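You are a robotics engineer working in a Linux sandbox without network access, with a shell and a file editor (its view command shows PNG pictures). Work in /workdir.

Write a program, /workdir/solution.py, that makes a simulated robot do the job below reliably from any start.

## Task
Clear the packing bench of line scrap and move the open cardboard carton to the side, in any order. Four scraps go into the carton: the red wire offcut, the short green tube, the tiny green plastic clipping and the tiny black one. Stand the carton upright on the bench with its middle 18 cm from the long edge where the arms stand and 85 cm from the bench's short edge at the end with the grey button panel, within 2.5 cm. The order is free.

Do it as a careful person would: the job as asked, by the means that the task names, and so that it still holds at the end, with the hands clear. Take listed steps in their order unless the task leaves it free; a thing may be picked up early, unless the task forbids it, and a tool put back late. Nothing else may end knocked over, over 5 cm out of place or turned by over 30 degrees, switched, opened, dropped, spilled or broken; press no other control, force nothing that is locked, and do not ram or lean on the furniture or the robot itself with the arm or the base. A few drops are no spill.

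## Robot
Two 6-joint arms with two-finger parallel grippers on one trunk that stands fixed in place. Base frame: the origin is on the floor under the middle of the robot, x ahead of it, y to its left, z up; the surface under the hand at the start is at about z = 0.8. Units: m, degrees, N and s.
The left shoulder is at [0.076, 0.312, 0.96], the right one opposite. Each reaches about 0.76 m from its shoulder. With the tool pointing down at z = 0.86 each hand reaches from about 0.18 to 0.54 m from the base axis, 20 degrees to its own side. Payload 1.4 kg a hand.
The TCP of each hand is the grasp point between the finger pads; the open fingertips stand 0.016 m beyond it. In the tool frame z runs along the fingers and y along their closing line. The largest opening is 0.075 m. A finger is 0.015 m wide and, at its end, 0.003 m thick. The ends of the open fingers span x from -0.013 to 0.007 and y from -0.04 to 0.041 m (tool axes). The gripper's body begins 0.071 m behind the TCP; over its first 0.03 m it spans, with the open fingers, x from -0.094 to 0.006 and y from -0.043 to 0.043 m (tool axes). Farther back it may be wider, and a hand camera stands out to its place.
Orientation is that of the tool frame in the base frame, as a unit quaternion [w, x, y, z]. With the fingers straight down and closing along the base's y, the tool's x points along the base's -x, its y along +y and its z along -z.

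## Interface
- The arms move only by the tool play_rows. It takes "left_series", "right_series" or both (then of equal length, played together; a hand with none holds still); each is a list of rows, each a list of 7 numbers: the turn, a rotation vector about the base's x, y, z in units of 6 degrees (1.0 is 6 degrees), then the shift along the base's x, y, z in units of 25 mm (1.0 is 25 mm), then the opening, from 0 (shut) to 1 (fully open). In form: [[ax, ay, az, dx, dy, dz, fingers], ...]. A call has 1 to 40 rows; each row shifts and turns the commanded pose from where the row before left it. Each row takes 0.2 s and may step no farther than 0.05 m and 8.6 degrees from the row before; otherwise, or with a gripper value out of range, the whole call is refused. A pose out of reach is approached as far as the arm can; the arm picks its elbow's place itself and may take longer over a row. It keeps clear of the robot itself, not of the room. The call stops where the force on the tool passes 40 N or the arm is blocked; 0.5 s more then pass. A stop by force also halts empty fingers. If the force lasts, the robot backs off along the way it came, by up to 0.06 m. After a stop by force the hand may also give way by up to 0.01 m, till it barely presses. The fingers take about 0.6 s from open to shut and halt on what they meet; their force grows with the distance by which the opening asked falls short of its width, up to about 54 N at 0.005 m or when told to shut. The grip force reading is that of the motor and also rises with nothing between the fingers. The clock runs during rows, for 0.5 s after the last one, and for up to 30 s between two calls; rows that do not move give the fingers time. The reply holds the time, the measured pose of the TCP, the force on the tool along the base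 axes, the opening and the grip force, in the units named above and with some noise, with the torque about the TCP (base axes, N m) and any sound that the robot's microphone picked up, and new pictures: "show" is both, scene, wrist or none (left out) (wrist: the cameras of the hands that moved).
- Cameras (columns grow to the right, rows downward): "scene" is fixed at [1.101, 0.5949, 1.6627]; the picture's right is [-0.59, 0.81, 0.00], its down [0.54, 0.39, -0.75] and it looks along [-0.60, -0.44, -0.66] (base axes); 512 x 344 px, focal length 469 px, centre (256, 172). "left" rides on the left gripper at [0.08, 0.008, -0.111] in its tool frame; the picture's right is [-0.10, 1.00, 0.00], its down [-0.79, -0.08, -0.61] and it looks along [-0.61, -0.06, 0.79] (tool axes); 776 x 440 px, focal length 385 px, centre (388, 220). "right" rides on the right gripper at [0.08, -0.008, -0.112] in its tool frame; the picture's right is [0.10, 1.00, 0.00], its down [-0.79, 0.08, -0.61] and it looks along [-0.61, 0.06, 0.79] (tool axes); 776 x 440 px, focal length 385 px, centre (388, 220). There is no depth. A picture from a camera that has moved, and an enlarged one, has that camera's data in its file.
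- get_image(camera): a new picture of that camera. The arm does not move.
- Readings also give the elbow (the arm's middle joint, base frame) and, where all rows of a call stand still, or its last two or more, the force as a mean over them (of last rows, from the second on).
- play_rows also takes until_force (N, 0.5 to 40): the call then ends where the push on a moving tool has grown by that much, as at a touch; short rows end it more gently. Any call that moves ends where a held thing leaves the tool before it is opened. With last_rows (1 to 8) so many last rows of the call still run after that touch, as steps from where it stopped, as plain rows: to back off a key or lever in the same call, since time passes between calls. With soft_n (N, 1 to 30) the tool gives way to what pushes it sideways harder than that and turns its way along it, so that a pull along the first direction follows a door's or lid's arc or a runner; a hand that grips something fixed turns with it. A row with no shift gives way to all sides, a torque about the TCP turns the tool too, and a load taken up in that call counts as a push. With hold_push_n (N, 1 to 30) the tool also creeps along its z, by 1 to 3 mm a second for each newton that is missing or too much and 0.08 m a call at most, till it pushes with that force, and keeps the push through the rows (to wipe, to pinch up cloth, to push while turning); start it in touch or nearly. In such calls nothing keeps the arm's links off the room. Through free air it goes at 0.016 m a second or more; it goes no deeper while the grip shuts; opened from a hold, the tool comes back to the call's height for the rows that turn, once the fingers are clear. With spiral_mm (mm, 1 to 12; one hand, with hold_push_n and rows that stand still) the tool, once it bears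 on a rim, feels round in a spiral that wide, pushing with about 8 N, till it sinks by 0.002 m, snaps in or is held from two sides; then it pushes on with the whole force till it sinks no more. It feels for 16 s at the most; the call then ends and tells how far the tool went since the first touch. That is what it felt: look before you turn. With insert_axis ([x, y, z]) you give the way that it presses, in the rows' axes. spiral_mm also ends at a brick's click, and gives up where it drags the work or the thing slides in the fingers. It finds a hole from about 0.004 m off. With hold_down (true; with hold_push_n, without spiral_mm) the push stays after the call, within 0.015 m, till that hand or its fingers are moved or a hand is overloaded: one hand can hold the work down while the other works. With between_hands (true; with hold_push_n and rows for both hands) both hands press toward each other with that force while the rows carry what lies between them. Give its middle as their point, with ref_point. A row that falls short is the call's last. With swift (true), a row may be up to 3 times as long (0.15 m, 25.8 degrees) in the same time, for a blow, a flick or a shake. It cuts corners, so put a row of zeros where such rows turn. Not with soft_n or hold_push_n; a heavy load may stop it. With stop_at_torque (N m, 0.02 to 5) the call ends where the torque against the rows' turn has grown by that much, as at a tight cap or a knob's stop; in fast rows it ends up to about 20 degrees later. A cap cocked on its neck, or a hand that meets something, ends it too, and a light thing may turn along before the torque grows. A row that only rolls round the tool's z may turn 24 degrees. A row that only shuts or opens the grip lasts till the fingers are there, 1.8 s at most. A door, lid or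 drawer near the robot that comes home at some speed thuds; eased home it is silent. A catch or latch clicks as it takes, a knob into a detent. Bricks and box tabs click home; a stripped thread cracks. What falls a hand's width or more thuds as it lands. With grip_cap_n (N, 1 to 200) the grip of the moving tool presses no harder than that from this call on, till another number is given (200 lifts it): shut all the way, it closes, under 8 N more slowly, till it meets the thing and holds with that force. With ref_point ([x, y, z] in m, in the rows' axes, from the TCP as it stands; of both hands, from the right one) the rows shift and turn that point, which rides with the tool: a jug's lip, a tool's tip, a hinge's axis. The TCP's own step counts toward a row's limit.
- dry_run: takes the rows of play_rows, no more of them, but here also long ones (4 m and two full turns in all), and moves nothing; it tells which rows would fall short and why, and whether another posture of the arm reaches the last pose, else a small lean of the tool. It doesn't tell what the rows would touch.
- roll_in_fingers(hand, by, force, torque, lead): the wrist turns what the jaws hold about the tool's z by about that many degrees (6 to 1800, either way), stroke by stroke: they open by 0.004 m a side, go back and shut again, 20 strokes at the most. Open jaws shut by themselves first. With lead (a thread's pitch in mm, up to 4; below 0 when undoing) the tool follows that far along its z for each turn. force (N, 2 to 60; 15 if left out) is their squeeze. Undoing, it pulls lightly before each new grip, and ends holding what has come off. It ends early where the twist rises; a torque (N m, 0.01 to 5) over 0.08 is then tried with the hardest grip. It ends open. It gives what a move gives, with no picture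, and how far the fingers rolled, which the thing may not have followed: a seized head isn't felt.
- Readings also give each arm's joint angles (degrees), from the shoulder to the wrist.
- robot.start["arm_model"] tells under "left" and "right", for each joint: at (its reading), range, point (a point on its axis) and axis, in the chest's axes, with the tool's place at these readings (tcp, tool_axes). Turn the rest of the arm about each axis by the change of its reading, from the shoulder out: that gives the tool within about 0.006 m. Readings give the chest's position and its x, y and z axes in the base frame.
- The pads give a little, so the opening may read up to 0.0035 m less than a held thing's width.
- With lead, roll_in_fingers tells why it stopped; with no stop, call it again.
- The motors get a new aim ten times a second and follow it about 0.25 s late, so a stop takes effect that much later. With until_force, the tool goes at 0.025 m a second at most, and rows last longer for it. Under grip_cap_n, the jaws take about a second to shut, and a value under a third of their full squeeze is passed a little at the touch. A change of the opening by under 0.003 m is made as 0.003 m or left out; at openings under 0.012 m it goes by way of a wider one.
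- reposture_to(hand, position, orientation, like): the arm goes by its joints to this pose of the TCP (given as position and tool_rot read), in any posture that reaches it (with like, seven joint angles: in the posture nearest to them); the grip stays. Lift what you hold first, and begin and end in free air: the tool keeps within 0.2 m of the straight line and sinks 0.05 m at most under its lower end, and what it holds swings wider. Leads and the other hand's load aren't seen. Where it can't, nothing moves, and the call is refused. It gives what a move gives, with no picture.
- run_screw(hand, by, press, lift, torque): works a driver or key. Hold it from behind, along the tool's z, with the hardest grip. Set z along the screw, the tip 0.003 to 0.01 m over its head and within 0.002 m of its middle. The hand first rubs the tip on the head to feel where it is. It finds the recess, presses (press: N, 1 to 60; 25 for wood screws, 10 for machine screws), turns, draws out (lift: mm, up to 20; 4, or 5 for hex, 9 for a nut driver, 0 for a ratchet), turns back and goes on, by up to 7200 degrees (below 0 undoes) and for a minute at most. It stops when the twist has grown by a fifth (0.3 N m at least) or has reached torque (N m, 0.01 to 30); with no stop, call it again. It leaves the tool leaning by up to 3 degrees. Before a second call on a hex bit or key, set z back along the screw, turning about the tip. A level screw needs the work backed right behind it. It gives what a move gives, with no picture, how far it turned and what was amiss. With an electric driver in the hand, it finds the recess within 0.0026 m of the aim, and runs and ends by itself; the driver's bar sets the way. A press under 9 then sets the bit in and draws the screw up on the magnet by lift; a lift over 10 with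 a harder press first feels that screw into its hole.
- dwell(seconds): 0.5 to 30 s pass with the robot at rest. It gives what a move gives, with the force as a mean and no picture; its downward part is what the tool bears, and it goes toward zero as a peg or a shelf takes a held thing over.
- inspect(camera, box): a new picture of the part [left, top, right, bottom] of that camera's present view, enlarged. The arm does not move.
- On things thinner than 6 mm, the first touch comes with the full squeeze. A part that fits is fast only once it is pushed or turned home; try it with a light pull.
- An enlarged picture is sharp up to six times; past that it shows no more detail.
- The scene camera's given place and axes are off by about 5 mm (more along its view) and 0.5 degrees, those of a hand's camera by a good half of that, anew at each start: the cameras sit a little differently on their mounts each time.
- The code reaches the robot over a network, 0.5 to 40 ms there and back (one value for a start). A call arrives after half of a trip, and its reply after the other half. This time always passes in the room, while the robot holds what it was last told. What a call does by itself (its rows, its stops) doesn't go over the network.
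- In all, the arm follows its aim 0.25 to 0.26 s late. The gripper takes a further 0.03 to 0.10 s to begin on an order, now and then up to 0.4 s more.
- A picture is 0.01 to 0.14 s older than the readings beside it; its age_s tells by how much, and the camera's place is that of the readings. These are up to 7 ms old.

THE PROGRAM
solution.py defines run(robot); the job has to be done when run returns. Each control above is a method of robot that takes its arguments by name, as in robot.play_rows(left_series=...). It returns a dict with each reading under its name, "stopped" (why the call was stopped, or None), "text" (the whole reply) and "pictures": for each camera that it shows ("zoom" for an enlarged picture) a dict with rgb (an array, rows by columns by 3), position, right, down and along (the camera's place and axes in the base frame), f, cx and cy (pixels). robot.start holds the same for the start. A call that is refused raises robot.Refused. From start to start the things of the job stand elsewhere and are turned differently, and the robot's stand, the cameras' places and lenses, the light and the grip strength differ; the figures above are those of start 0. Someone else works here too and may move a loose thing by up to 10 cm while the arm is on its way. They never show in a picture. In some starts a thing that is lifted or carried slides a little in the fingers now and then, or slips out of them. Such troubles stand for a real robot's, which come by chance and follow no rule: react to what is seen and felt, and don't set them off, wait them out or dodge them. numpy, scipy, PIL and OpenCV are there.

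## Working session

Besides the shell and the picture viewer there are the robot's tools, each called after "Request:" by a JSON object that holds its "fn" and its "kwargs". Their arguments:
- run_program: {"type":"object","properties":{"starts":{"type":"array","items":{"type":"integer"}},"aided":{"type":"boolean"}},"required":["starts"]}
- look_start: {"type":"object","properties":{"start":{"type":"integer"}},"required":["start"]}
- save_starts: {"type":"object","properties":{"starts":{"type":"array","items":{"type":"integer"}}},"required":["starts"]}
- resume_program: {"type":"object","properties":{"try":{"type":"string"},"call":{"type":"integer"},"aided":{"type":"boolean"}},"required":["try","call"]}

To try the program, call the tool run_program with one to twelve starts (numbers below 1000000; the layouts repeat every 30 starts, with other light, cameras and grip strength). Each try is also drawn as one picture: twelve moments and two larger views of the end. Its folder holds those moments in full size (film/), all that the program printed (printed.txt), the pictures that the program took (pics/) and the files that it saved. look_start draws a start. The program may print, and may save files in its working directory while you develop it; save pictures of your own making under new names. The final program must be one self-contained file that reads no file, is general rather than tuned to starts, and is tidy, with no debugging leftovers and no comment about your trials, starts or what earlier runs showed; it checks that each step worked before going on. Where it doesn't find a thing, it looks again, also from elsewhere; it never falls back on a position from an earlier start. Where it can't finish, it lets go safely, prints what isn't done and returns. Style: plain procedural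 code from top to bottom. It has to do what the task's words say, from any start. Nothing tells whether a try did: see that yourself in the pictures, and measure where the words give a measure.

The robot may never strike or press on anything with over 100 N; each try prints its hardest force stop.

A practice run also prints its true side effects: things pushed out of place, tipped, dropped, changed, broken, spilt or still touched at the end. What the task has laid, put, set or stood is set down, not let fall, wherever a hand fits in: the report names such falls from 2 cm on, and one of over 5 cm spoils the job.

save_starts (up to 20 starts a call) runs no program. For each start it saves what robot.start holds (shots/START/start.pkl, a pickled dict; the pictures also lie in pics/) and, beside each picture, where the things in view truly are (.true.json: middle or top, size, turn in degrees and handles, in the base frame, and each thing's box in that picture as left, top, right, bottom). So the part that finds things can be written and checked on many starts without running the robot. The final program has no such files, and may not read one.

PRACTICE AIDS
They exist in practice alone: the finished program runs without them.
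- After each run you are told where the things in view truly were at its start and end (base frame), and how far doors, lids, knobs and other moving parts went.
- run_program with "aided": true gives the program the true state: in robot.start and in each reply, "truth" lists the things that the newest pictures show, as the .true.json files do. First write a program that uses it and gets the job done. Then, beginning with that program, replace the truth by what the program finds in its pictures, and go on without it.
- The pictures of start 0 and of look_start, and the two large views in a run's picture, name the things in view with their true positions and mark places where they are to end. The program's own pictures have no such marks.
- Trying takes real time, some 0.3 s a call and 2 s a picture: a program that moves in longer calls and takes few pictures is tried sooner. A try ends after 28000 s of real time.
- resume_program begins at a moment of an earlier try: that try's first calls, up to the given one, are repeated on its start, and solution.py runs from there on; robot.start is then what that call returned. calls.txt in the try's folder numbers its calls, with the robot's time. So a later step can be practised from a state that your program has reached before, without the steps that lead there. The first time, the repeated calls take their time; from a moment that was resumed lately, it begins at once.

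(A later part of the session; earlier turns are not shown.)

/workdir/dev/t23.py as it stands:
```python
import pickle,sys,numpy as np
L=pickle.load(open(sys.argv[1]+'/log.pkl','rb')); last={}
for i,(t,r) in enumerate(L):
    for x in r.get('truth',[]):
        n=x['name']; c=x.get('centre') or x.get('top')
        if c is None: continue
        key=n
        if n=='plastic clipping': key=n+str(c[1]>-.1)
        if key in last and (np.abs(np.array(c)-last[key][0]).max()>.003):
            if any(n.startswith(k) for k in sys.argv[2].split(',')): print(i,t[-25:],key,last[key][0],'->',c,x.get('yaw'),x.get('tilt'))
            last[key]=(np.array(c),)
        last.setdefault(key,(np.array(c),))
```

```bash
cd /workdir && for d in runs/008* runs/010*; do echo $d; python3 dev/t23.py $d "" | grep -v -E "pick_up/(move|set_f|touch)|set_down|slide_carton/move|in_carton/come|put_in_carton/move" | cut -c1-150; done
```

```text
runs/008_start7
0 start shipping label [ 0.64  -0.59   0.801] -> [0.73, -0.58, 0.801] -94.0 0
1 lift_clear/move shipping label [ 0.73  -0.58   0.801] -> [0.64, -0.59, 0.801] -85.0 0
1 lift_clear/move shipping label [ 0.64  -0.59   0.801] -> [0.73, -0.58, 0.801] -94.0 0
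23 survey/take_pictures/move shipping label [ 0.73  -0.58   0.801] -> [0.64, -0.59, 0.801] -85.0 0
23 survey/take_pictures/move shipping label [ 0.64  -0.59   0.801] -> [0.73, -0.58, 0.801] -94.0 0
24 survey/take_pictures/move shipping label [ 0.73  -0.58   0.801] -> [0.64, -0.59, 0.801] -85.0 0
25 survey/take_pictures/move shipping label [ 0.64  -0.59   0.801] -> [0.73, -0.58, 0.801] -94.0 0
26 survey/take_pictures/move shipping label [ 0.73  -0.58   0.801] -> [0.64, -0.59, 0.801] -85.0 0
89 ook_at/take_pictures/move red wire offcut [0.621 0.165 0.81 ] -> [0.544, -0.129, 0.81] -95.0 0
90 ook_at/take_pictures/move plastic clippingTrue [0.614 0.223 0.811] -> [0.536, -0.07, 0.811] -112.0 90
115 p/pick_up/come_above/move shipping label [ 0.64  -0.59   0.801] -> [0.73, -0.58, 0.801] -94.0 0
116 has_moved/look_from_above shipping label [ 0.73  -0.58   0.801] -> [0.64, -0.59, 0.801] -85.0 0
116 has_moved/look_from_above shipping label [ 0.64  -0.59   0.801] -> [0.73, -0.58, 0.801] -94.0 0
127 has_moved/look_from_above plastic clippingTrue [ 0.485 -0.084  1.051] -> [0.536, -0.07, 0.811] -112.0 90
127 has_moved/look_from_above plastic clippingTrue [ 0.536 -0.07   0.811] -> [0.485, -0.084, 1.051] 66.0 28
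129 ake_ready/lift_clear/move plastic clippingTrue [ 0.509 -0.051  0.809] -> [0.536, -0.07, 0.811] -112.0 90
129 ake_ready/lift_clear/move plastic clippingTrue [ 0.536 -0.07   0.811] -> [0.509, -0.051, 0.809] 68.0 0
130 ook_at/take_pictures/move plastic clippingTrue [ 0.509 -0.051  0.809] -> [0.536, -0.07, 0.811] -112.0 90
130 ook_at/take_pictures/move plastic clippingTrue [ 0.536 -0.07   0.811] -> [0.509, -0.051, 0.809] 68.0 0
131 ook_at/take_pictures/move plastic clippingTrue [ 0.509 -0.051  0.809] -> [0.536, -0.07, 0.811] -112.0 90
132 ook_at/take_pictures/move plastic clippingTrue [ 0.536 -0.07   0.811] -> [0.509, -0.051, 0.809] 68.0 0
133 ook_at/take_pictures/move plastic clippingTrue [ 0.509 -0.051  0.809] -> [0.536, -0.07, 0.811] -112.0 90
133 ook_at/take_pictures/move plastic clippingTrue [ 0.536 -0.07   0.811] -> [0.509, -0.051, 0.809] 68.0 0
134 park/move plastic clippingTrue [ 0.509 -0.051  0.809] -> [0.536, -0.07, 0.811] -112.0 90
134 park/move plastic clippingTrue [ 0.536 -0.07   0.811] -> [0.509, -0.051, 0.809] 68.0 0
runs/010_start0
23 survey/take_pictures/move shipping label [ 0.64  -0.64   0.801] -> [0.73, -0.63, 0.801] -94.0 0
25 survey/take_pictures/move shipping label [ 0.73  -0.63   0.801] -> [0.64, -0.64, 0.801] -85.0 0
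25 survey/take_pictures/move shipping label [ 0.64  -0.64   0.801] -> [0.73, -0.63, 0.801] -94.0 0
26 survey/take_pictures/move shipping label [ 0.73  -0.63   0.801] -> [0.64, -0.64, 0.801] -85.0 0
72 ake_ready/lift_clear/move small cardboard box [1.04  0.42  0.845] -> [0.87, 0.43, 0.845] -93.0 0
103 p/pick_up/come_above/move shipping label [ 0.64  -0.64   0.801] -> [0.73, -0.63, 0.801] -94.0 0
104 has_moved/look_from_above shipping label [ 0.73  -0.63   0.801] -> [0.64, -0.64, 0.801] -85.0 0
104 has_moved/look_from_above shipping label [ 0.64  -0.64   0.801] -> [0.73, -0.63, 0.801] -94.0 0
126 p/pick_up/come_above/move shipping label [ 0.73  -0.63   0.801] -> [0.64, -0.64, 0.801] -85.0 0
126 p/pick_up/come_above/move shipping label [ 0.64  -0.64   0.801] -> [0.73, -0.63, 0.801] -94.0 0
127 has_moved/look_from_above shipping label [ 0.73  -0.63   0.801] -> [0.64, -0.64, 0.801] -85.0 0
127 has_moved/look_from_above shipping label [ 0.64  -0.64   0.801] -> [0.73, -0.63, 0.801] -94.0 0
139 has_moved/look_from_above plastic clippingTrue [0.484 0.037 1.05 ] -> [0.521, -0.002, 0.809] -92.0 0
139 has_moved/look_from_above plastic clippingTrue [ 0.521 -0.002  0.809] -> [0.484, 0.037, 1.05] 77.0 30
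151 de_carton/come_above/move plastic clippingTrue [0.508 0.057 0.809] -> [0.521, -0.002, 0.809] -92.0 0
151 de_carton/come_above/move plastic clippingTrue [ 0.521 -0.002  0.809] -> [0.508, 0.057, 0.809] 74.0 0
152 has_moved/look_from_above plastic clippingTrue [0.508 0.057 0.809] -> [0.521, -0.002, 0.809] -92.0 0
152 has_moved/look_from_above plastic clippingTrue [ 0.521 -0.002  0.809] -> [0.508, 0.057, 0.809] 74.0 0
154 /slide_carton/set_fingers plastic clippingTrue [0.508 0.057 0.809] -> [0.521, -0.002, 0.809] -92.0 0
154 /slide_carton/set_fingers plastic clippingTrue [ 0.521 -0.002  0.809] -> [0.508, 0.057, 0.809] 74.0 0
runs/010_start12
25 survey/take_pictures/move shipping label [ 0.64  -0.69   0.801] -> [0.73, -0.68, 0.801] -94.0 0
26 survey/take_pictures/move shipping label [ 0.73  -0.68   0.801] -> [0.64, -0.69, 0.801] -85.0 0
96 p/pick_up/come_above/move shipping label [ 0.64  -0.69   0.801] -> [0.73, -0.68, 0.801] -94.0 0
97 has_moved/look_from_above shipping label [ 0.73  -0.68   0.801] -> [0.64, -0.69, 0.801] -85.0 0
97 has_moved/look_from_above shipping label [ 0.64  -0.69   0.801] -> [0.73, -0.68, 0.801] -94.0 0
132 has_moved/look_from_above plastic clippingTrue [0.479 0.05  1.042] -> [0.473, -0.009, 0.809] -85.0 0
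132 has_moved/look_from_above plastic clippingTrue [ 0.473 -0.009  0.809] -> [0.479, 0.05, 1.042] -90.0 20
143 de_carton/come_above/move plastic clippingTrue [0.488 0.06  0.809] -> [0.471, -0.008, 0.809] -85.0 0
143 de_carton/come_above/move plastic clippingTrue [ 0.471 -0.008  0.809] -> [0.488, 0.06, 0.809] -90.0 0
144 has_moved/look_from_above plastic clippingTrue [0.488 0.06  0.809] -> [0.471, -0.008, 0.809] -85.0 0
144 has_moved/look_from_above plastic clippingTrue [ 0.471 -0.008  0.809] -> [0.488, 0.06, 0.809] -90.0 0
146 /slide_carton/set_fingers plastic clippingTrue [0.488 0.06  0.809] -> [0.471, -0.008, 0.809] -85.0 0
146 /slide_carton/set_fingers plastic clippingTrue [ 0.471 -0.008  0.809] -> [0.488, 0.06, 0.809] -90.0 0
148 /slide_carton/set_fingers plastic clippingFalse [ 0.525 -0.141  0.809] -> [0.506, -0.209, 0.809] -87.0 0
148 /slide_carton/set_fingers plastic clippingFalse [ 0.506 -0.209  0.809] -> [0.525, -0.141, 0.809] -91.0 0
149 ake_ready/lift_clear/move plastic clippingFalse [ 0.525 -0.141  0.809] -> [0.506, -0.209, 0.809] -87.0 0
149 ake_ready/lift_clear/move plastic clippingFalse [ 0.506 -0.209  0.809] -> [0.525, -0.141, 0.809] -91.0 0
150 ook_at/take_pictures/move plastic clippingFalse [ 0.525 -0.141  0.809] -> [0.506, -0.209, 0.809] -87.0 0
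153 de_carton/come_above/move plastic clippingFalse [ 0.506 -0.209  0.809] -> [0.525, -0.141, 0.809] -91.0 0
154 has_moved/look_from_above plastic clippingFalse [ 0.525 -0.141  0.809] -> [0.506, -0.209, 0.809] -87.0 0
154 has_moved/look_from_above plastic clippingFalse [ 0.506 -0.209  0.809] -> [0.525, -0.141, 0.809] -91.0 0
156 /slide_carton/set_fingers plastic clippingFalse [ 0.525 -0.141  0.809] -> [0.506, -0.21, 0.809] -86.0 0
156 /slide_carton/set_fingers plastic clippingFalse [ 0.506 -0.21   0.809] -> [0.525, -0.143, 0.809] -91.0 0
158 /slide_carton/set_fingers plastic clippingFalse [ 0.533 -0.146  0.809] -> [0.514, -0.213, 0.809] -87.0 0
158 /slide_carton/set_fingers plastic clippingFalse [ 0.514 -0.213  0.809] -> [0.533, -0.146, 0.809] -91.0 0
158 /slide_carton/set_fingers shipping label [ 0.73  -0.68   0.801] -> [0.64, -0.69, 0.801] -85.0 0
158 /slide_carton/set_fingers shipping label [ 0.64  -0.69   0.801] -> [0.73, -0.68, 0.801] -94.0 0
159 ake_ready/lift_clear/move plastic clippingFalse [ 0.533 -0.146  0.809] -> [0.514, -0.213, 0.809] -87.0 0
159 ake_ready/lift_clear/move plastic clippingFalse [ 0.514 -0.213  0.809] -> [0.533, -0.146, 0.809] -91.0 0
160 ook_at/take_pictures/move plastic clippingFalse [ 0.533 -0.146  0.809] -> [0.514, -0.213, 0.809] -87.0 0
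163 de_carton/come_above/move plastic clippingFalse [ 0.514 -0.213  0.809] -> [0.533, -0.146, 0.809] -91.0 0
164 has_moved/look_from_above plastic clippingFalse [ 0.533 -0.146  0.809] -> [0.514, -0.213, 0.809] -87.0 0
164 has_moved/look_from_above plastic clippingFalse [ 0.514 -0.213  0.809] -> [0.533, -0.146, 0.809] -91.0 0
166 /slide_carton/set_fingers plastic clippingFalse [ 0.533 -0.146  0.809] -> [0.514, -0.214, 0.809] -87.0 0
166 /slide_carton/set_fingers plastic clippingFalse [ 0.514 -0.214  0.809] -> [0.533, -0.147, 0.809] -91.0 0
166 /slide_carton/set_fingers shipping label [ 0.73  -0.68   0.801] -> [0.64, -0.69, 0.801] -85.0 0
166 /slide_carton/set_fingers shipping label [ 0.64  -0.69   0.801] -> [0.73, -0.68, 0.801] -94.0 0
168 /slide_carton/set_fingers plastic clippingFalse [ 0.535 -0.146  0.809] -> [0.516, -0.214, 0.809] -87.0 0
168 /slide_carton/set_fingers plastic clippingFalse [ 0.516 -0.214  0.809] -> [0.535, -0.146, 0.809] -91.0 0
168 /slide_carton/set_fingers shipping label [ 0.73  -0.68   0.801] -> [0.64, -0.69, 0.801] -85.0 0
168 /slide_carton/set_fingers shipping label [ 0.64  -0.69   0.801] -> [0.73, -0.68, 0.801] -94.0 0
169 ake_ready/lift_clear/move plastic clippingFalse [ 0.535 -0.146  0.809] -> [0.516, -0.214, 0.809] -87.0 0
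169 ake_ready/lift_clear/move plastic clippingFalse [ 0.516 -0.214  0.809] -> [0.535, -0.146, 0.809] -91.0 0
170 ook_at/take_pictures/move plastic clippingFalse [ 0.535 -0.146  0.809] -> [0.516, -0.214, 0.809] -87.0 0
173 de_carton/come_above/move plastic clippingFalse [ 0.516 -0.214  0.809] -> [0.535, -0.146, 0.809] -91.0 0
174 has_moved/look_from_above plastic clippingFalse [ 0.535 -0.146  0.809] -> [0.516, -0.214, 0.809] -87.0 0
174 has_moved/look_from_above plastic clippingFalse [ 0.516 -0.214  0.809] -> [0.535, -0.146, 0.809] -91.0 0
176 /slide_carton/set_fingers plastic clippingFalse [ 0.535 -0.146  0.809] -> [0.516, -0.216, 0.809] -87.0 0
176 /slide_carton/set_fingers plastic clippingFalse [ 0.516 -0.216  0.809] -> [0.535, -0.148, 0.809] -91.0 0
176 /slide_carton/set_fingers shipping label [ 0.73  -0.68   0.801] -> [0.64, -0.69, 0.801] -85.0 0
176 /slide_carton/set_fingers shipping label [ 0.64  -0.69   0.801] -> [0.73, -0.68, 0.801] -94.0 0
178 /slide_carton/set_fingers plastic clippingFalse [ 0.536 -0.148  0.809] -> [0.517, -0.215, 0.809] -87.0 0
178 /slide_carton/set_fingers plastic clippingFalse [ 0.517 -0.215  0.809] -> [0.536, -0.147, 0.809] -92.0 0
178 /slide_carton/set_fingers shipping label [ 0.73  -0.68   0.801] -> [0.64, -0.69, 0.801] -85.0 0
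178 /slide_carton/set_fingers shipping label [ 0.64  -0.69   0.801] -> [0.73, -0.68, 0.801] -94.0 0
179 ake_ready/lift_clear/move plastic clippingFalse [ 0.536 -0.147  0.809] -> [0.517, -0.215, 0.809] -87.0 0
179 ake_ready/lift_clear/move plastic clippingFalse [ 0.517 -0.215  0.809] -> [0.536, -0.147, 0.809] -92.0 0
180 ook_at/take_pictures/move plastic clippingFalse [ 0.536 -0.147  0.809] -> [0.517, -0.215, 0.809] -87.0 0
183 de_carton/come_above/move plastic clippingFalse [ 0.517 -0.215  0.809] -> [0.536, -0.147, 0.809] -92.0 0
184 has_moved/look_from_above plastic clippingFalse [ 0.536 -0.147  0.809] -> [0.517, -0.215, 0.809] -87.0 0
184 has_moved/look_from_above plastic clippingFalse [ 0.517 -0.215  0.809] -> [0.536, -0.147, 0.809] -92.0 0
186 /slide_carton/set_fingers red wire offcut [ 0.506 -0.242  0.81 ] -> [0.509, -0.245, 0.81] -89.0 0
186 /slide_carton/set_fingers plastic clippingFalse [ 0.536 -0.147  0.809] -> [0.517, -0.217, 0.809] -87.0 0
186 /slide_carton/set_fingers plastic clippingFalse [ 0.517 -0.217  0.809] -> [0.537, -0.149, 0.809] -92.0 0
186 /slide_carton/set_fingers shipping label [ 0.73  -0.68   0.801] -> [0.64, -0.69, 0.801] -85.0 0
186 /slide_carton/set_fingers shipping label [ 0.64  -0.69   0.801] -> [0.73, -0.68, 0.801] -94.0 0
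188 /slide_carton/set_fingers plastic clippingFalse [ 0.537 -0.148  0.809] -> [0.517, -0.215, 0.809] -87.0 0
188 /slide_carton/set_fingers plastic clippingFalse [ 0.517 -0.215  0.809] -> [0.537, -0.148, 0.809] -92.0 0
188 /slide_carton/set_fingers shipping label [ 0.73  -0.68   0.801] -> [0.64, -0.69, 0.801] -85.0 0
188 /slide_carton/set_fingers shipping label [ 0.64  -0.69   0.801] -> [0.73, -0.68, 0.801] -94.0 0
189 ake_ready/lift_clear/move plastic clippingFalse [ 0.537 -0.148  0.809] -> [0.517, -0.215, 0.809] -87.0 0
189 ake_ready/lift_clear/move plastic clippingFalse [ 0.517 -0.215  0.809] -> [0.537, -0.148, 0.809] -92.0 0
190 ook_at/take_pictures/move plastic clippingFalse [ 0.537 -0.148  0.809] -> [0.517, -0.215, 0.809] -87.0 0
193 de_carton/come_above/move plastic clippingFalse [ 0.517 -0.215  0.809] -> [0.537, -0.148, 0.809] -92.0 0
194 has_moved/look_from_above plastic clippingFalse [ 0.537 -0.148  0.809] -> [0.517, -0.215, 0.809] -87.0 0
194 has_moved/look_from_above plastic clippingFalse [ 0.517 -0.215  0.809] -> [0.537, -0.148, 0.809] -92.0 0
196 /slide_carton/set_fingers open cardboard box [ 0.493 -0.212  0.891] -> [0.494, -0.216, 0.89] -91.0 0
196 /slide_carton/set_fingers plastic clippingFalse [ 0.537 -0.148  0.809] -> [0.518, -0.218, 0.809] -87.0 0
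196 /slide_carton/set_fingers green tube offcut [ 0.466 -0.182  0.811] -> [0.468, -0.185, 0.81] -106.0 43
196 /slide_carton/set_fingers plastic clippingFalse [ 0.518 -0.218  0.809] -> [0.537, -0.151, 0.809] -92.0 0
196 /slide_carton/set_fingers shipping label [ 0.73  -0.68   0.801] -> [0.64, -0.69, 0.801] -85.0 0
196 /slide_carton/set_fingers shipping label [ 0.64  -0.69   0.801] -> [0.73, -0.68, 0.801] -94.0 0
198 /slide_carton/set_fingers plastic clippingFalse [ 0.538 -0.148  0.809] -> [0.518, -0.215, 0.809] -87.0 0
198 /slide_carton/set_fingers plastic clippingFalse [ 0.518 -0.215  0.809] -> [0.538, -0.148, 0.809] -92.0 0
198 /slide_carton/set_fingers shipping label [ 0.73  -0.68   0.801] -> [0.64, -0.69, 0.801] -85.0 0
198 /slide_carton/set_fingers shipping label [ 0.64  -0.69   0.801] -> [0.73, -0.68, 0.801] -94.0 0
199 ake_ready/lift_clear/move plastic clippingFalse [ 0.538 -0.148  0.809] -> [0.518, -0.215, 0.809] -87.0 0
199 ake_ready/lift_clear/move plastic clippingFalse [ 0.518 -0.215  0.809] -> [0.538, -0.148, 0.809] -92.0 0
200 ook_at/take_pictures/move plastic clippingFalse [ 0.538 -0.148  0.809] -> [0.518, -0.215, 0.809] -87.0 0
runs/010_start19
23 survey/take_pictures/move shipping label [ 0.64  -0.64   0.801] -> [0.73, -0.63, 0.801] -94.0 0
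24 survey/take_pictures/move shipping label [ 0.73  -0.63   0.801] -> [0.64, -0.64, 0.801] -85.0 0
24 survey/take_pictures/move shipping label [ 0.64  -0.64   0.801] -> [0.73, -0.63, 0.801] -94.0 0
25 survey/take_pictures/move shipping label [ 0.73  -0.63   0.801] -> [0.64, -0.64, 0.801] -85.0 0
25 survey/take_pictures/move shipping label [ 0.64  -0.64   0.801] -> [0.73, -0.63, 0.801] -94.0 0
26 survey/take_pictures/move shipping label [ 0.73  -0.63   0.801] -> [0.64, -0.64, 0.801] -85.0 0
82 p/pick_up/come_above/move shipping label [ 0.64  -0.64   0.801] -> [0.73, -0.63, 0.801] -94.0 0
83 has_moved/look_from_above shipping label [ 0.73  -0.63   0.801] -> [0.64, -0.64, 0.801] -85.0 0
83 has_moved/look_from_above shipping label [ 0.64  -0.64   0.801] -> [0.73, -0.63, 0.801] -94.0 0
107 p/pick_up/come_above/move shipping label [ 0.73  -0.63   0.801] -> [0.64, -0.64, 0.801] -85.0 0
< truncated lines 149-233 >
... 0.801] -> [0.73, -0.63, 0.801] -94.0 0
124 has_moved/look_from_above plastic clippingFalse [ 0.526 -0.528  0.803] -> [0.53, -0.13, 0.809] 94.0 0
124 has_moved/look_from_above plastic clippingFalse [ 0.53  -0.13   0.809] -> [0.526, -0.528, 0.803] -76.0 0
124 has_moved/look_from_above shipping label [ 0.73  -0.63   0.801] -> [0.64, -0.64, 0.801] -85.0 0
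124 has_moved/look_from_above shipping label [ 0.64  -0.64   0.801] -> [0.73, -0.63, 0.801] -94.0 0
149 /slide_carton/set_fingers plastic clippingFalse [ 0.464 -0.122  0.811] -> [0.532, -0.182, 0.809] 94.0 0
149 /slide_carton/set_fingers plastic clippingFalse [ 0.532 -0.182  0.809] -> [0.464, -0.122, 0.811] 78.0 90
150 ake_ready/lift_clear/move plastic clippingFalse [ 0.464 -0.122  0.811] -> [0.532, -0.182, 0.809] 94.0 0
150 ake_ready/lift_clear/move plastic clippingFalse [ 0.532 -0.182  0.809] -> [0.464, -0.122, 0.811] 78.0 90
151 ook_at/take_pictures/move plastic clippingFalse [ 0.464 -0.122  0.811] -> [0.532, -0.182, 0.809] 94.0 0
151 ook_at/take_pictures/move plastic clippingFalse [ 0.532 -0.182  0.809] -> [0.464, -0.122, 0.811] 78.0 90
152 ook_at/take_pictures/move plastic clippingFalse [ 0.464 -0.122  0.811] -> [0.532, -0.182, 0.809] 94.0 0
152 ook_at/take_pictures/move plastic clippingFalse [ 0.532 -0.182  0.809] -> [0.464, -0.122, 0.811] 78.0 90
153 re_carton/look_from_above plastic clippingFalse [ 0.464 -0.122  0.811] -> [0.532, -0.182, 0.809] 94.0 0
153 re_carton/look_from_above plastic clippingFalse [ 0.532 -0.182  0.809] -> [0.464, -0.122, 0.811] 78.0 90
154 park/move plastic clippingFalse [ 0.464 -0.122  0.811] -> [0.532, -0.182, 0.809] 94.0 0
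154 park/move plastic clippingFalse [ 0.532 -0.182  0.809] -> [0.464, -0.122, 0.811] 78.0 90
runs/010_start24
23 survey/take_pictures/move shipping label [ 0.64  -0.64   0.801] -> [0.73, -0.63, 0.801] -94.0 0
25 survey/take_pictures/move shipping label [ 0.73  -0.63   0.801] -> [0.64, -0.64, 0.801] -85.0 0
25 survey/take_pictures/move shipping label [ 0.64  -0.64   0.801] -> [0.73, -0.63, 0.801] -94.0 0
26 survey/take_pictures/move shipping label [ 0.73  -0.63   0.801] -> [0.64, -0.64, 0.801] -85.0 0
91 /slide_carton/set_fingers plastic clippingFalse [ 0.471 -0.462  0.803] -> [0.496, -0.182, 0.809] 112.0 0
91 /slide_carton/set_fingers plastic clippingFalse [ 0.496 -0.182  0.809] -> [0.471, -0.462, 0.803] -32.0 0
92 ake_ready/lift_clear/move plastic clippingFalse [ 0.471 -0.462  0.803] -> [0.496, -0.182, 0.809] 112.0 0
92 ake_ready/lift_clear/move plastic clippingFalse [ 0.496 -0.182  0.809] -> [0.471, -0.462, 0.803] -32.0 0
93 ook_at/take_pictures/move plastic clippingFalse [ 0.471 -0.462  0.803] -> [0.496, -0.182, 0.809] 112.0 0
93 ook_at/take_pictures/move plastic clippingFalse [ 0.496 -0.182  0.809] -> [0.471, -0.462, 0.803] -32.0 0
94 ook_at/take_pictures/move plastic clippingFalse [ 0.471 -0.462  0.803] -> [0.496, -0.182, 0.809] 112.0 0
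94 ook_at/take_pictures/move plastic clippingFalse [ 0.496 -0.182  0.809] -> [0.471, -0.462, 0.803] -32.0 0
95 re_carton/look_from_above plastic clippingFalse [ 0.471 -0.462  0.803] -> [0.496, -0.182, 0.809] 112.0 0
95 re_carton/look_from_above plastic clippingFalse [ 0.496 -0.182  0.809] -> [0.471, -0.462, 0.803] -32.0 0
96 p/pick_up/come_above/move plastic clippingFalse [ 0.471 -0.462  0.803] -> [0.496, -0.182, 0.809] 112.0 0
96 p/pick_up/come_above/move plastic clippingFalse [ 0.496 -0.182  0.809] -> [0.471, -0.462, 0.803] -32.0 0
96 p/pick_up/come_above/move shipping label [ 0.64  -0.64   0.801] -> [0.73, -0.63, 0.801] -94.0 0
97 has_moved/look_from_above plastic clippingFalse [ 0.471 -0.462  0.803] -> [0.496, -0.182, 0.809] 112.0 0
97 has_moved/look_from_above plastic clippingFalse [ 0.496 -0.182  0.809] -> [0.471, -0.462, 0.803] -32.0 0
97 has_moved/look_from_above shipping label [ 0.73  -0.63   0.801] -> [0.64, -0.64, 0.801] -85.0 0
97 has_moved/look_from_above shipping label [ 0.64  -0.64   0.801] -> [0.73, -0.63, 0.801] -94.0 0
109 has_moved/look_from_above plastic clippingFalse [ 0.471 -0.462  0.803] -> [0.496, -0.182, 0.809] 112.0 0
109 has_moved/look_from_above plastic clippingFalse [ 0.496 -0.182  0.809] -> [0.471, -0.462, 0.803] -32.0 0
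121 p/pick_up/come_above/move plastic clippingFalse [ 0.471 -0.462  0.803] -> [0.495, -0.181, 0.809] 112.0 0
121 p/pick_up/come_above/move plastic clippingFalse [ 0.495 -0.181  0.809] -> [0.471, -0.462, 0.803] -32.0 0
121 p/pick_up/come_above/move shipping label [ 0.73  -0.63   0.801] -> [0.64, -0.64, 0.801] -85.0 0
121 p/pick_up/come_above/move shipping label [ 0.64  -0.64   0.801] -> [0.73, -0.63, 0.801] -94.0 0
122 has_moved/look_from_above plastic clippingFalse [ 0.471 -0.462  0.803] -> [0.495, -0.181, 0.809] 112.0 0
122 has_moved/look_from_above plastic clippingFalse [ 0.495 -0.181  0.809] -> [0.471, -0.462, 0.803] -32.0 0
122 has_moved/look_from_above shipping label [ 0.73  -0.63   0.801] -> [0.64, -0.64, 0.801] -85.0 0
122 has_moved/look_from_above shipping label [ 0.64  -0.64   0.801] -> [0.73, -0.63, 0.801] -94.0 0
134 has_moved/look_from_above plastic clippingFalse [ 0.488 -0.101  1.05 ] -> [0.495, -0.181, 0.809] 112.0 0
134 has_moved/look_from_above plastic clippingFalse [ 0.495 -0.181  0.809] -> [0.488, -0.101, 1.05] 59.0 19
runs/010_start25
0 start shipping label [ 0.64  -0.54   0.801] -> [0.73, -0.53, 0.801] -94.0 0
1 lift_clear/move shipping label [ 0.73  -0.53   0.801] -> [0.64, -0.54, 0.801] -85.0 0
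1 lift_clear/move shipping label [ 0.64  -0.54   0.801] -> [0.73, -0.53, 0.801] -94.0 0
2 lift_clear/move shipping label [ 0.73  -0.53   0.801] -> [0.64, -0.54, 0.801] -85.0 0
23 survey/take_pictures/move shipping label [ 0.64  -0.54   0.801] -> [0.73, -0.53, 0.801] -94.0 0
24 survey/take_pictures/move shipping label [ 0.73  -0.53   0.801] -> [0.64, -0.54, 0.801] -85.0 0
24 survey/take_pictures/move shipping label [ 0.64  -0.54   0.801] -> [0.73, -0.53, 0.801] -94.0 0
25 survey/take_pictures/move shipping label [ 0.73  -0.53   0.801] -> [0.64, -0.54, 0.801] -85.0 0
25 survey/take_pictures/move shipping label [ 0.64  -0.54   0.801] -> [0.73, -0.53, 0.801] -94.0 0
26 survey/take_pictures/move shipping label [ 0.73  -0.53   0.801] -> [0.64, -0.54, 0.801] -85.0 0
92 p/pick_up/come_above/move shipping label [ 0.64  -0.54   0.801] -> [0.73, -0.53, 0.801] -94.0 0
93 has_moved/look_from_above shipping label [ 0.73  -0.53   0.801] -> [0.64, -0.54, 0.801] -85.0 0
93 has_moved/look_from_above shipping label [ 0.64  -0.54   0.801] -> [0.73, -0.53, 0.801] -94.0 0
122 p/pick_up/come_above/move shipping label [ 0.73  -0.53   0.801] -> [0.64, -0.54, 0.801] -85.0 0
122 p/pick_up/come_above/move shipping label [ 0.64  -0.54   0.801] -> [0.73, -0.53, 0.801] -94.0 0
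123 has_moved/look_from_above shipping label [ 0.73  -0.53   0.801] -> [0.64, -0.54, 0.801] -85.0 0
123 has_moved/look_from_above shipping label [ 0.64  -0.54   0.801] -> [0.73, -0.53, 0.801] -94.0 0
136 has_moved/look_from_above plastic clippingTrue [ 0.524 -0.026  1.049] -> [0.527, -0.08, 0.809] -77.0 0
136 has_moved/look_from_above plastic clippingTrue [ 0.527 -0.08   0.809] -> [0.524, -0.026, 1.049] 64.0 21
147 park/move plastic clippingTrue [ 0.533 -0.012  0.809] -> [0.523, -0.075, 0.809] -76.0 0
147 park/move plastic clippingTrue [ 0.523 -0.075  0.809] -> [0.533, -0.012, 0.809] 65.0 0
runs/010_start27
23 survey/take_pictures/move shipping label [ 0.64  -0.64   0.801] -> [0.73, -0.63, 0.801] -94.0 0
24 survey/take_pictures/move shipping label [ 0.73  -0.63   0.801] -> [0.64, -0.64, 0.801] -85.0 0
25 survey/take_pictures/move shipping label [ 0.64  -0.64   0.801] -> [0.73, -0.63, 0.801] -94.0 0
26 survey/take_pictures/move shipping label [ 0.73  -0.63   0.801] -> [0.64, -0.64, 0.801] -85.0 0
69 p/pick_up/come_above/move small cardboard box [0.87  0.43  0.845] -> [1.04, 0.42, 0.845] -86.0 0
70 has_moved/look_from_above small cardboard box [1.04  0.42  0.845] -> [0.87, 0.43, 0.845] -93.0 0
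70 has_moved/look_from_above small cardboard box [0.87  0.43  0.845] -> [1.04, 0.42, 0.845] -86.0 0
81 ake_ready/lift_clear/move small cardboard box [1.04  0.42  0.845] -> [0.87, 0.43, 0.845] -93.0 0
86 p/pick_up/come_above/move small cardboard box [0.87  0.43  0.845] -> [1.04, 0.42, 0.845] -86.0 0
87 has_moved/look_from_above small cardboard box [1.04  0.42  0.845] -> [0.87, 0.43, 0.845] -93.0 0
87 has_moved/look_from_above small cardboard box [0.87  0.43  0.845] -> [1.04, 0.42, 0.845] -86.0 0
99 ake_ready/lift_clear/move small cardboard box [1.04  0.42  0.845] -> [0.87, 0.43, 0.845] -93.0 0
99 ake_ready/lift_clear/move small cardboard box [0.87  0.43  0.845] -> [1.04, 0.42, 0.845] -86.0 0
100 ook_at/take_pictures/move small cardboard box [1.04  0.42  0.845] -> [0.87, 0.43, 0.845] -93.0 0
113 p/pick_up/come_above/move shipping label [ 0.64  -0.64   0.801] -> [0.73, -0.63, 0.801] -94.0 0
114 has_moved/look_from_above shipping label [ 0.73  -0.63   0.801] -> [0.64, -0.64, 0.801] -85.0 0
114 has_moved/look_from_above shipping label [ 0.64  -0.64   0.801] -> [0.73, -0.63, 0.801] -94.0 0
158 ook_at/take_pictures/move shipping label [ 0.64  -0.64   0.801] -> [0.73, -0.63, 0.801] -94.0 0
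159 ook_at/take_pictures/move shipping label [ 0.73  -0.63   0.801] -> [0.64, -0.64, 0.801] -85.0 0
159 ook_at/take_pictures/move shipping label [ 0.64  -0.64   0.801] -> [0.73, -0.63, 0.801] -94.0 0
160 ook_at/take_pictures/move shipping label [ 0.73  -0.63   0.801] -> [0.64, -0.64, 0.801] -85.0 0
160 ook_at/take_pictures/move shipping label [ 0.64  -0.64   0.801] -> [0.73, -0.63, 0.801] -94.0 0
161 ook_at/take_pictures/move shipping label [ 0.73  -0.63   0.801] -> [0.64, -0.64, 0.801] -85.0 0
175 has_moved/look_from_above plastic clippingTrue [0.425 0.1   1.046] -> [0.676, 0.35, 0.803] -136.0 0
175 has_moved/look_from_above plastic clippingTrue [0.676 0.35  0.803] -> [0.425, 0.1, 1.046] -96.0 13
187 de_carton/come_above/move plastic clippingTrue [0.438 0.116 0.809] -> [0.676, 0.35, 0.803] -136.0 0
187 de_carton/come_above/move plastic clippingTrue [0.676 0.35  0.803] -> [0.438, 0.116, 0.809] -96.0 0
188 has_moved/look_from_above plastic clippingTrue [0.438 0.116 0.809] -> [0.676, 0.35, 0.803] -136.0 0
188 has_moved/look_from_above plastic clippingTrue [0.676 0.35  0.803] -> [0.438, 0.116, 0.809] -96.0 0
190 /slide_carton/set_fingers plastic clippingTrue [0.438 0.116 0.809] -> [0.676, 0.35, 0.803] -136.0 0
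190 /slide_carton/set_fingers plastic clippingTrue [0.676 0.35  0.803] -> [0.439, 0.117, 0.809] -96.0 0
192 /slide_carton/set_fingers plastic clippingTrue [ 0.498 -0.092  0.81 ] -> [0.676, 0.35, 0.803] -136.0 0
192 /slide_carton/set_fingers plastic clippingTrue [0.676 0.35  0.803] -> [0.498, -0.092, 0.809] -97.0 0
193 ake_ready/lift_clear/move plastic clippingTrue [ 0.498 -0.092  0.809] -> [0.676, 0.35, 0.803] -136.0 0
193 ake_ready/lift_clear/move plastic clippingTrue [0.676 0.35  0.803] -> [0.498, -0.092, 0.809] -97.0 0
194 ook_at/take_pictures/move plastic clippingTrue [ 0.498 -0.092  0.809] -> [0.676, 0.35, 0.803] -136.0 0
runs/010_start4
0 start shipping label [ 0.64  -0.59   0.801] -> [0.73, -0.58, 0.801] -94.0 0
1 lift_clear/move shipping label [ 0.73  -0.58   0.801] -> [0.64, -0.59, 0.801] -85.0 0
1 lift_clear/move shipping label [ 0.64  -0.59   0.801] -> [0.73, -0.58, 0.801] -94.0 0
23 survey/take_pictures/move shipping label [ 0.73  -0.58   0.801] -> [0.64, -0.59, 0.801] -85.0 0
23 survey/take_pictures/move shipping label [ 0.64  -0.59   0.801] -> [0.73, -0.58, 0.801] -94.0 0
24 survey/take_pictures/move shipping label [ 0.73  -0.58   0.801] -> [0.64, -0.59, 0.801] -85.0 0
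24 survey/take_pictures/move shipping label [ 0.64  -0.59   0.801] -> [0.73, -0.58, 0.801] -94.0 0
25 survey/take_pictures/move shipping label [ 0.73  -0.58   0.801] -> [0.64, -0.59, 0.801] -85.0 0
25 survey/take_pictures/move shipping label [ 0.64  -0.59   0.801] -> [0.73, -0.58, 0.801] -94.0 0
26 survey/take_pictures/move shipping label [ 0.73  -0.58   0.801] -> [0.64, -0.59, 0.801] -85.0 0
129 p/pick_up/come_above/move shipping label [ 0.73  -0.58   0.801] -> [0.64, -0.59, 0.801] -85.0 0
129 p/pick_up/come_above/move shipping label [ 0.64  -0.59   0.801] -> [0.73, -0.58, 0.801] -94.0 0
130 has_moved/look_from_above shipping label [ 0.73  -0.58   0.801] -> [0.64, -0.59, 0.801] -85.0 0
130 has_moved/look_from_above shipping label [ 0.64  -0.59   0.801] -> [0.73, -0.58, 0.801] -94.0 0
143 has_moved/look_from_above plastic clippingTrue [0.5   0.058 1.043] -> [0.494, -0.002, 0.809] -93.0 0
143 has_moved/look_from_above plastic clippingTrue [ 0.494 -0.002  0.809] -> [0.5, 0.058, 1.043] 68.0 15
155 de_carton/come_above/move plastic clippingTrue [0.503 0.068 0.809] -> [0.491, 0.001, 0.809] -93.0 0
155 de_carton/come_above/move plastic clippingTrue [0.491 0.001 0.809] -> [0.503, 0.068, 0.809] 69.0 0
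156 has_moved/look_from_above plastic clippingTrue [0.503 0.068 0.809] -> [0.491, 0.001, 0.809] -93.0 0
156 has_moved/look_from_above plastic clippingTrue [0.491 0.001 0.809] -> [0.503, 0.068, 0.809] 69.0 0
158 /slide_carton/set_fingers plastic clippingTrue [0.503 0.068 0.809] -> [0.492, -0.001, 0.809] -93.0 0
158 /slide_carton/set_fingers plastic clippingTrue [ 0.492 -0.001  0.809] -> [0.504, 0.066, 0.809] 68.0 0
runs/010_start9
91 p/pick_up/come_above/move shipping label [ 0.69  -0.69   0.801] -> [0.78, -0.68, 0.801] -94.0 0
92 has_moved/look_from_above shipping label [ 0.78  -0.68   0.801] -> [0.69, -0.69, 0.801] -85.0 0
92 has_moved/look_from_above shipping label [ 0.69  -0.69   0.801] -> [0.78, -0.68, 0.801] -94.0 0
117 p/pick_up/come_above/move shipping label [ 0.78  -0.68   0.801] -> [0.69, -0.69, 0.801] -85.0 0
131 has_moved/look_from_above plastic clippingTrue [0.498 0.094 1.041] -> [0.476, 0.05, 0.809] 70.0 0
131 has_moved/look_from_above plastic clippingTrue [0.476 0.05  0.809] -> [0.498, 0.094, 1.041] 82.0 35
142 de_carton/come_above/move plastic clippingTrue [0.516 0.11  0.809] -> [0.475, 0.05, 0.809] 70.0 0
152 de_carton/come_above/move plastic clippingFalse [ 0.51  -0.198  0.811] -> [0.551, -0.138, 0.809] 78.0 0
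153 has_moved/look_from_above plastic clippingFalse [ 0.551 -0.138  0.809] -> [0.51, -0.198, 0.809] 70.0 0
153 has_moved/look_from_above plastic clippingFalse [ 0.51  -0.198  0.809] -> [0.551, -0.138, 0.809] 78.0 0
155 /slide_carton/set_fingers plastic clippingFalse [ 0.551 -0.138  0.809] -> [0.51, -0.197, 0.809] 70.0 0
155 /slide_carton/set_fingers plastic clippingFalse [ 0.51  -0.197  0.809] -> [0.551, -0.137, 0.809] 78.0 0
157 /slide_carton/set_fingers plastic clippingFalse [ 0.554 -0.139  0.81 ] -> [0.513, -0.199, 0.809] 70.0 0
157 /slide_carton/set_fingers plastic clippingFalse [ 0.513 -0.199  0.809] -> [0.554, -0.139, 0.809] 78.0 0
158 ake_ready/lift_clear/move plastic clippingFalse [ 0.554 -0.139  0.809] -> [0.513, -0.199, 0.809] 70.0 0
158 ake_ready/lift_clear/move plastic clippingFalse [ 0.513 -0.199  0.809] -> [0.554, -0.139, 0.809] 78.0 0
159 ook_at/take_pictures/move plastic clippingFalse [ 0.554 -0.139  0.809] -> [0.513, -0.199, 0.809] 70.0 0
```

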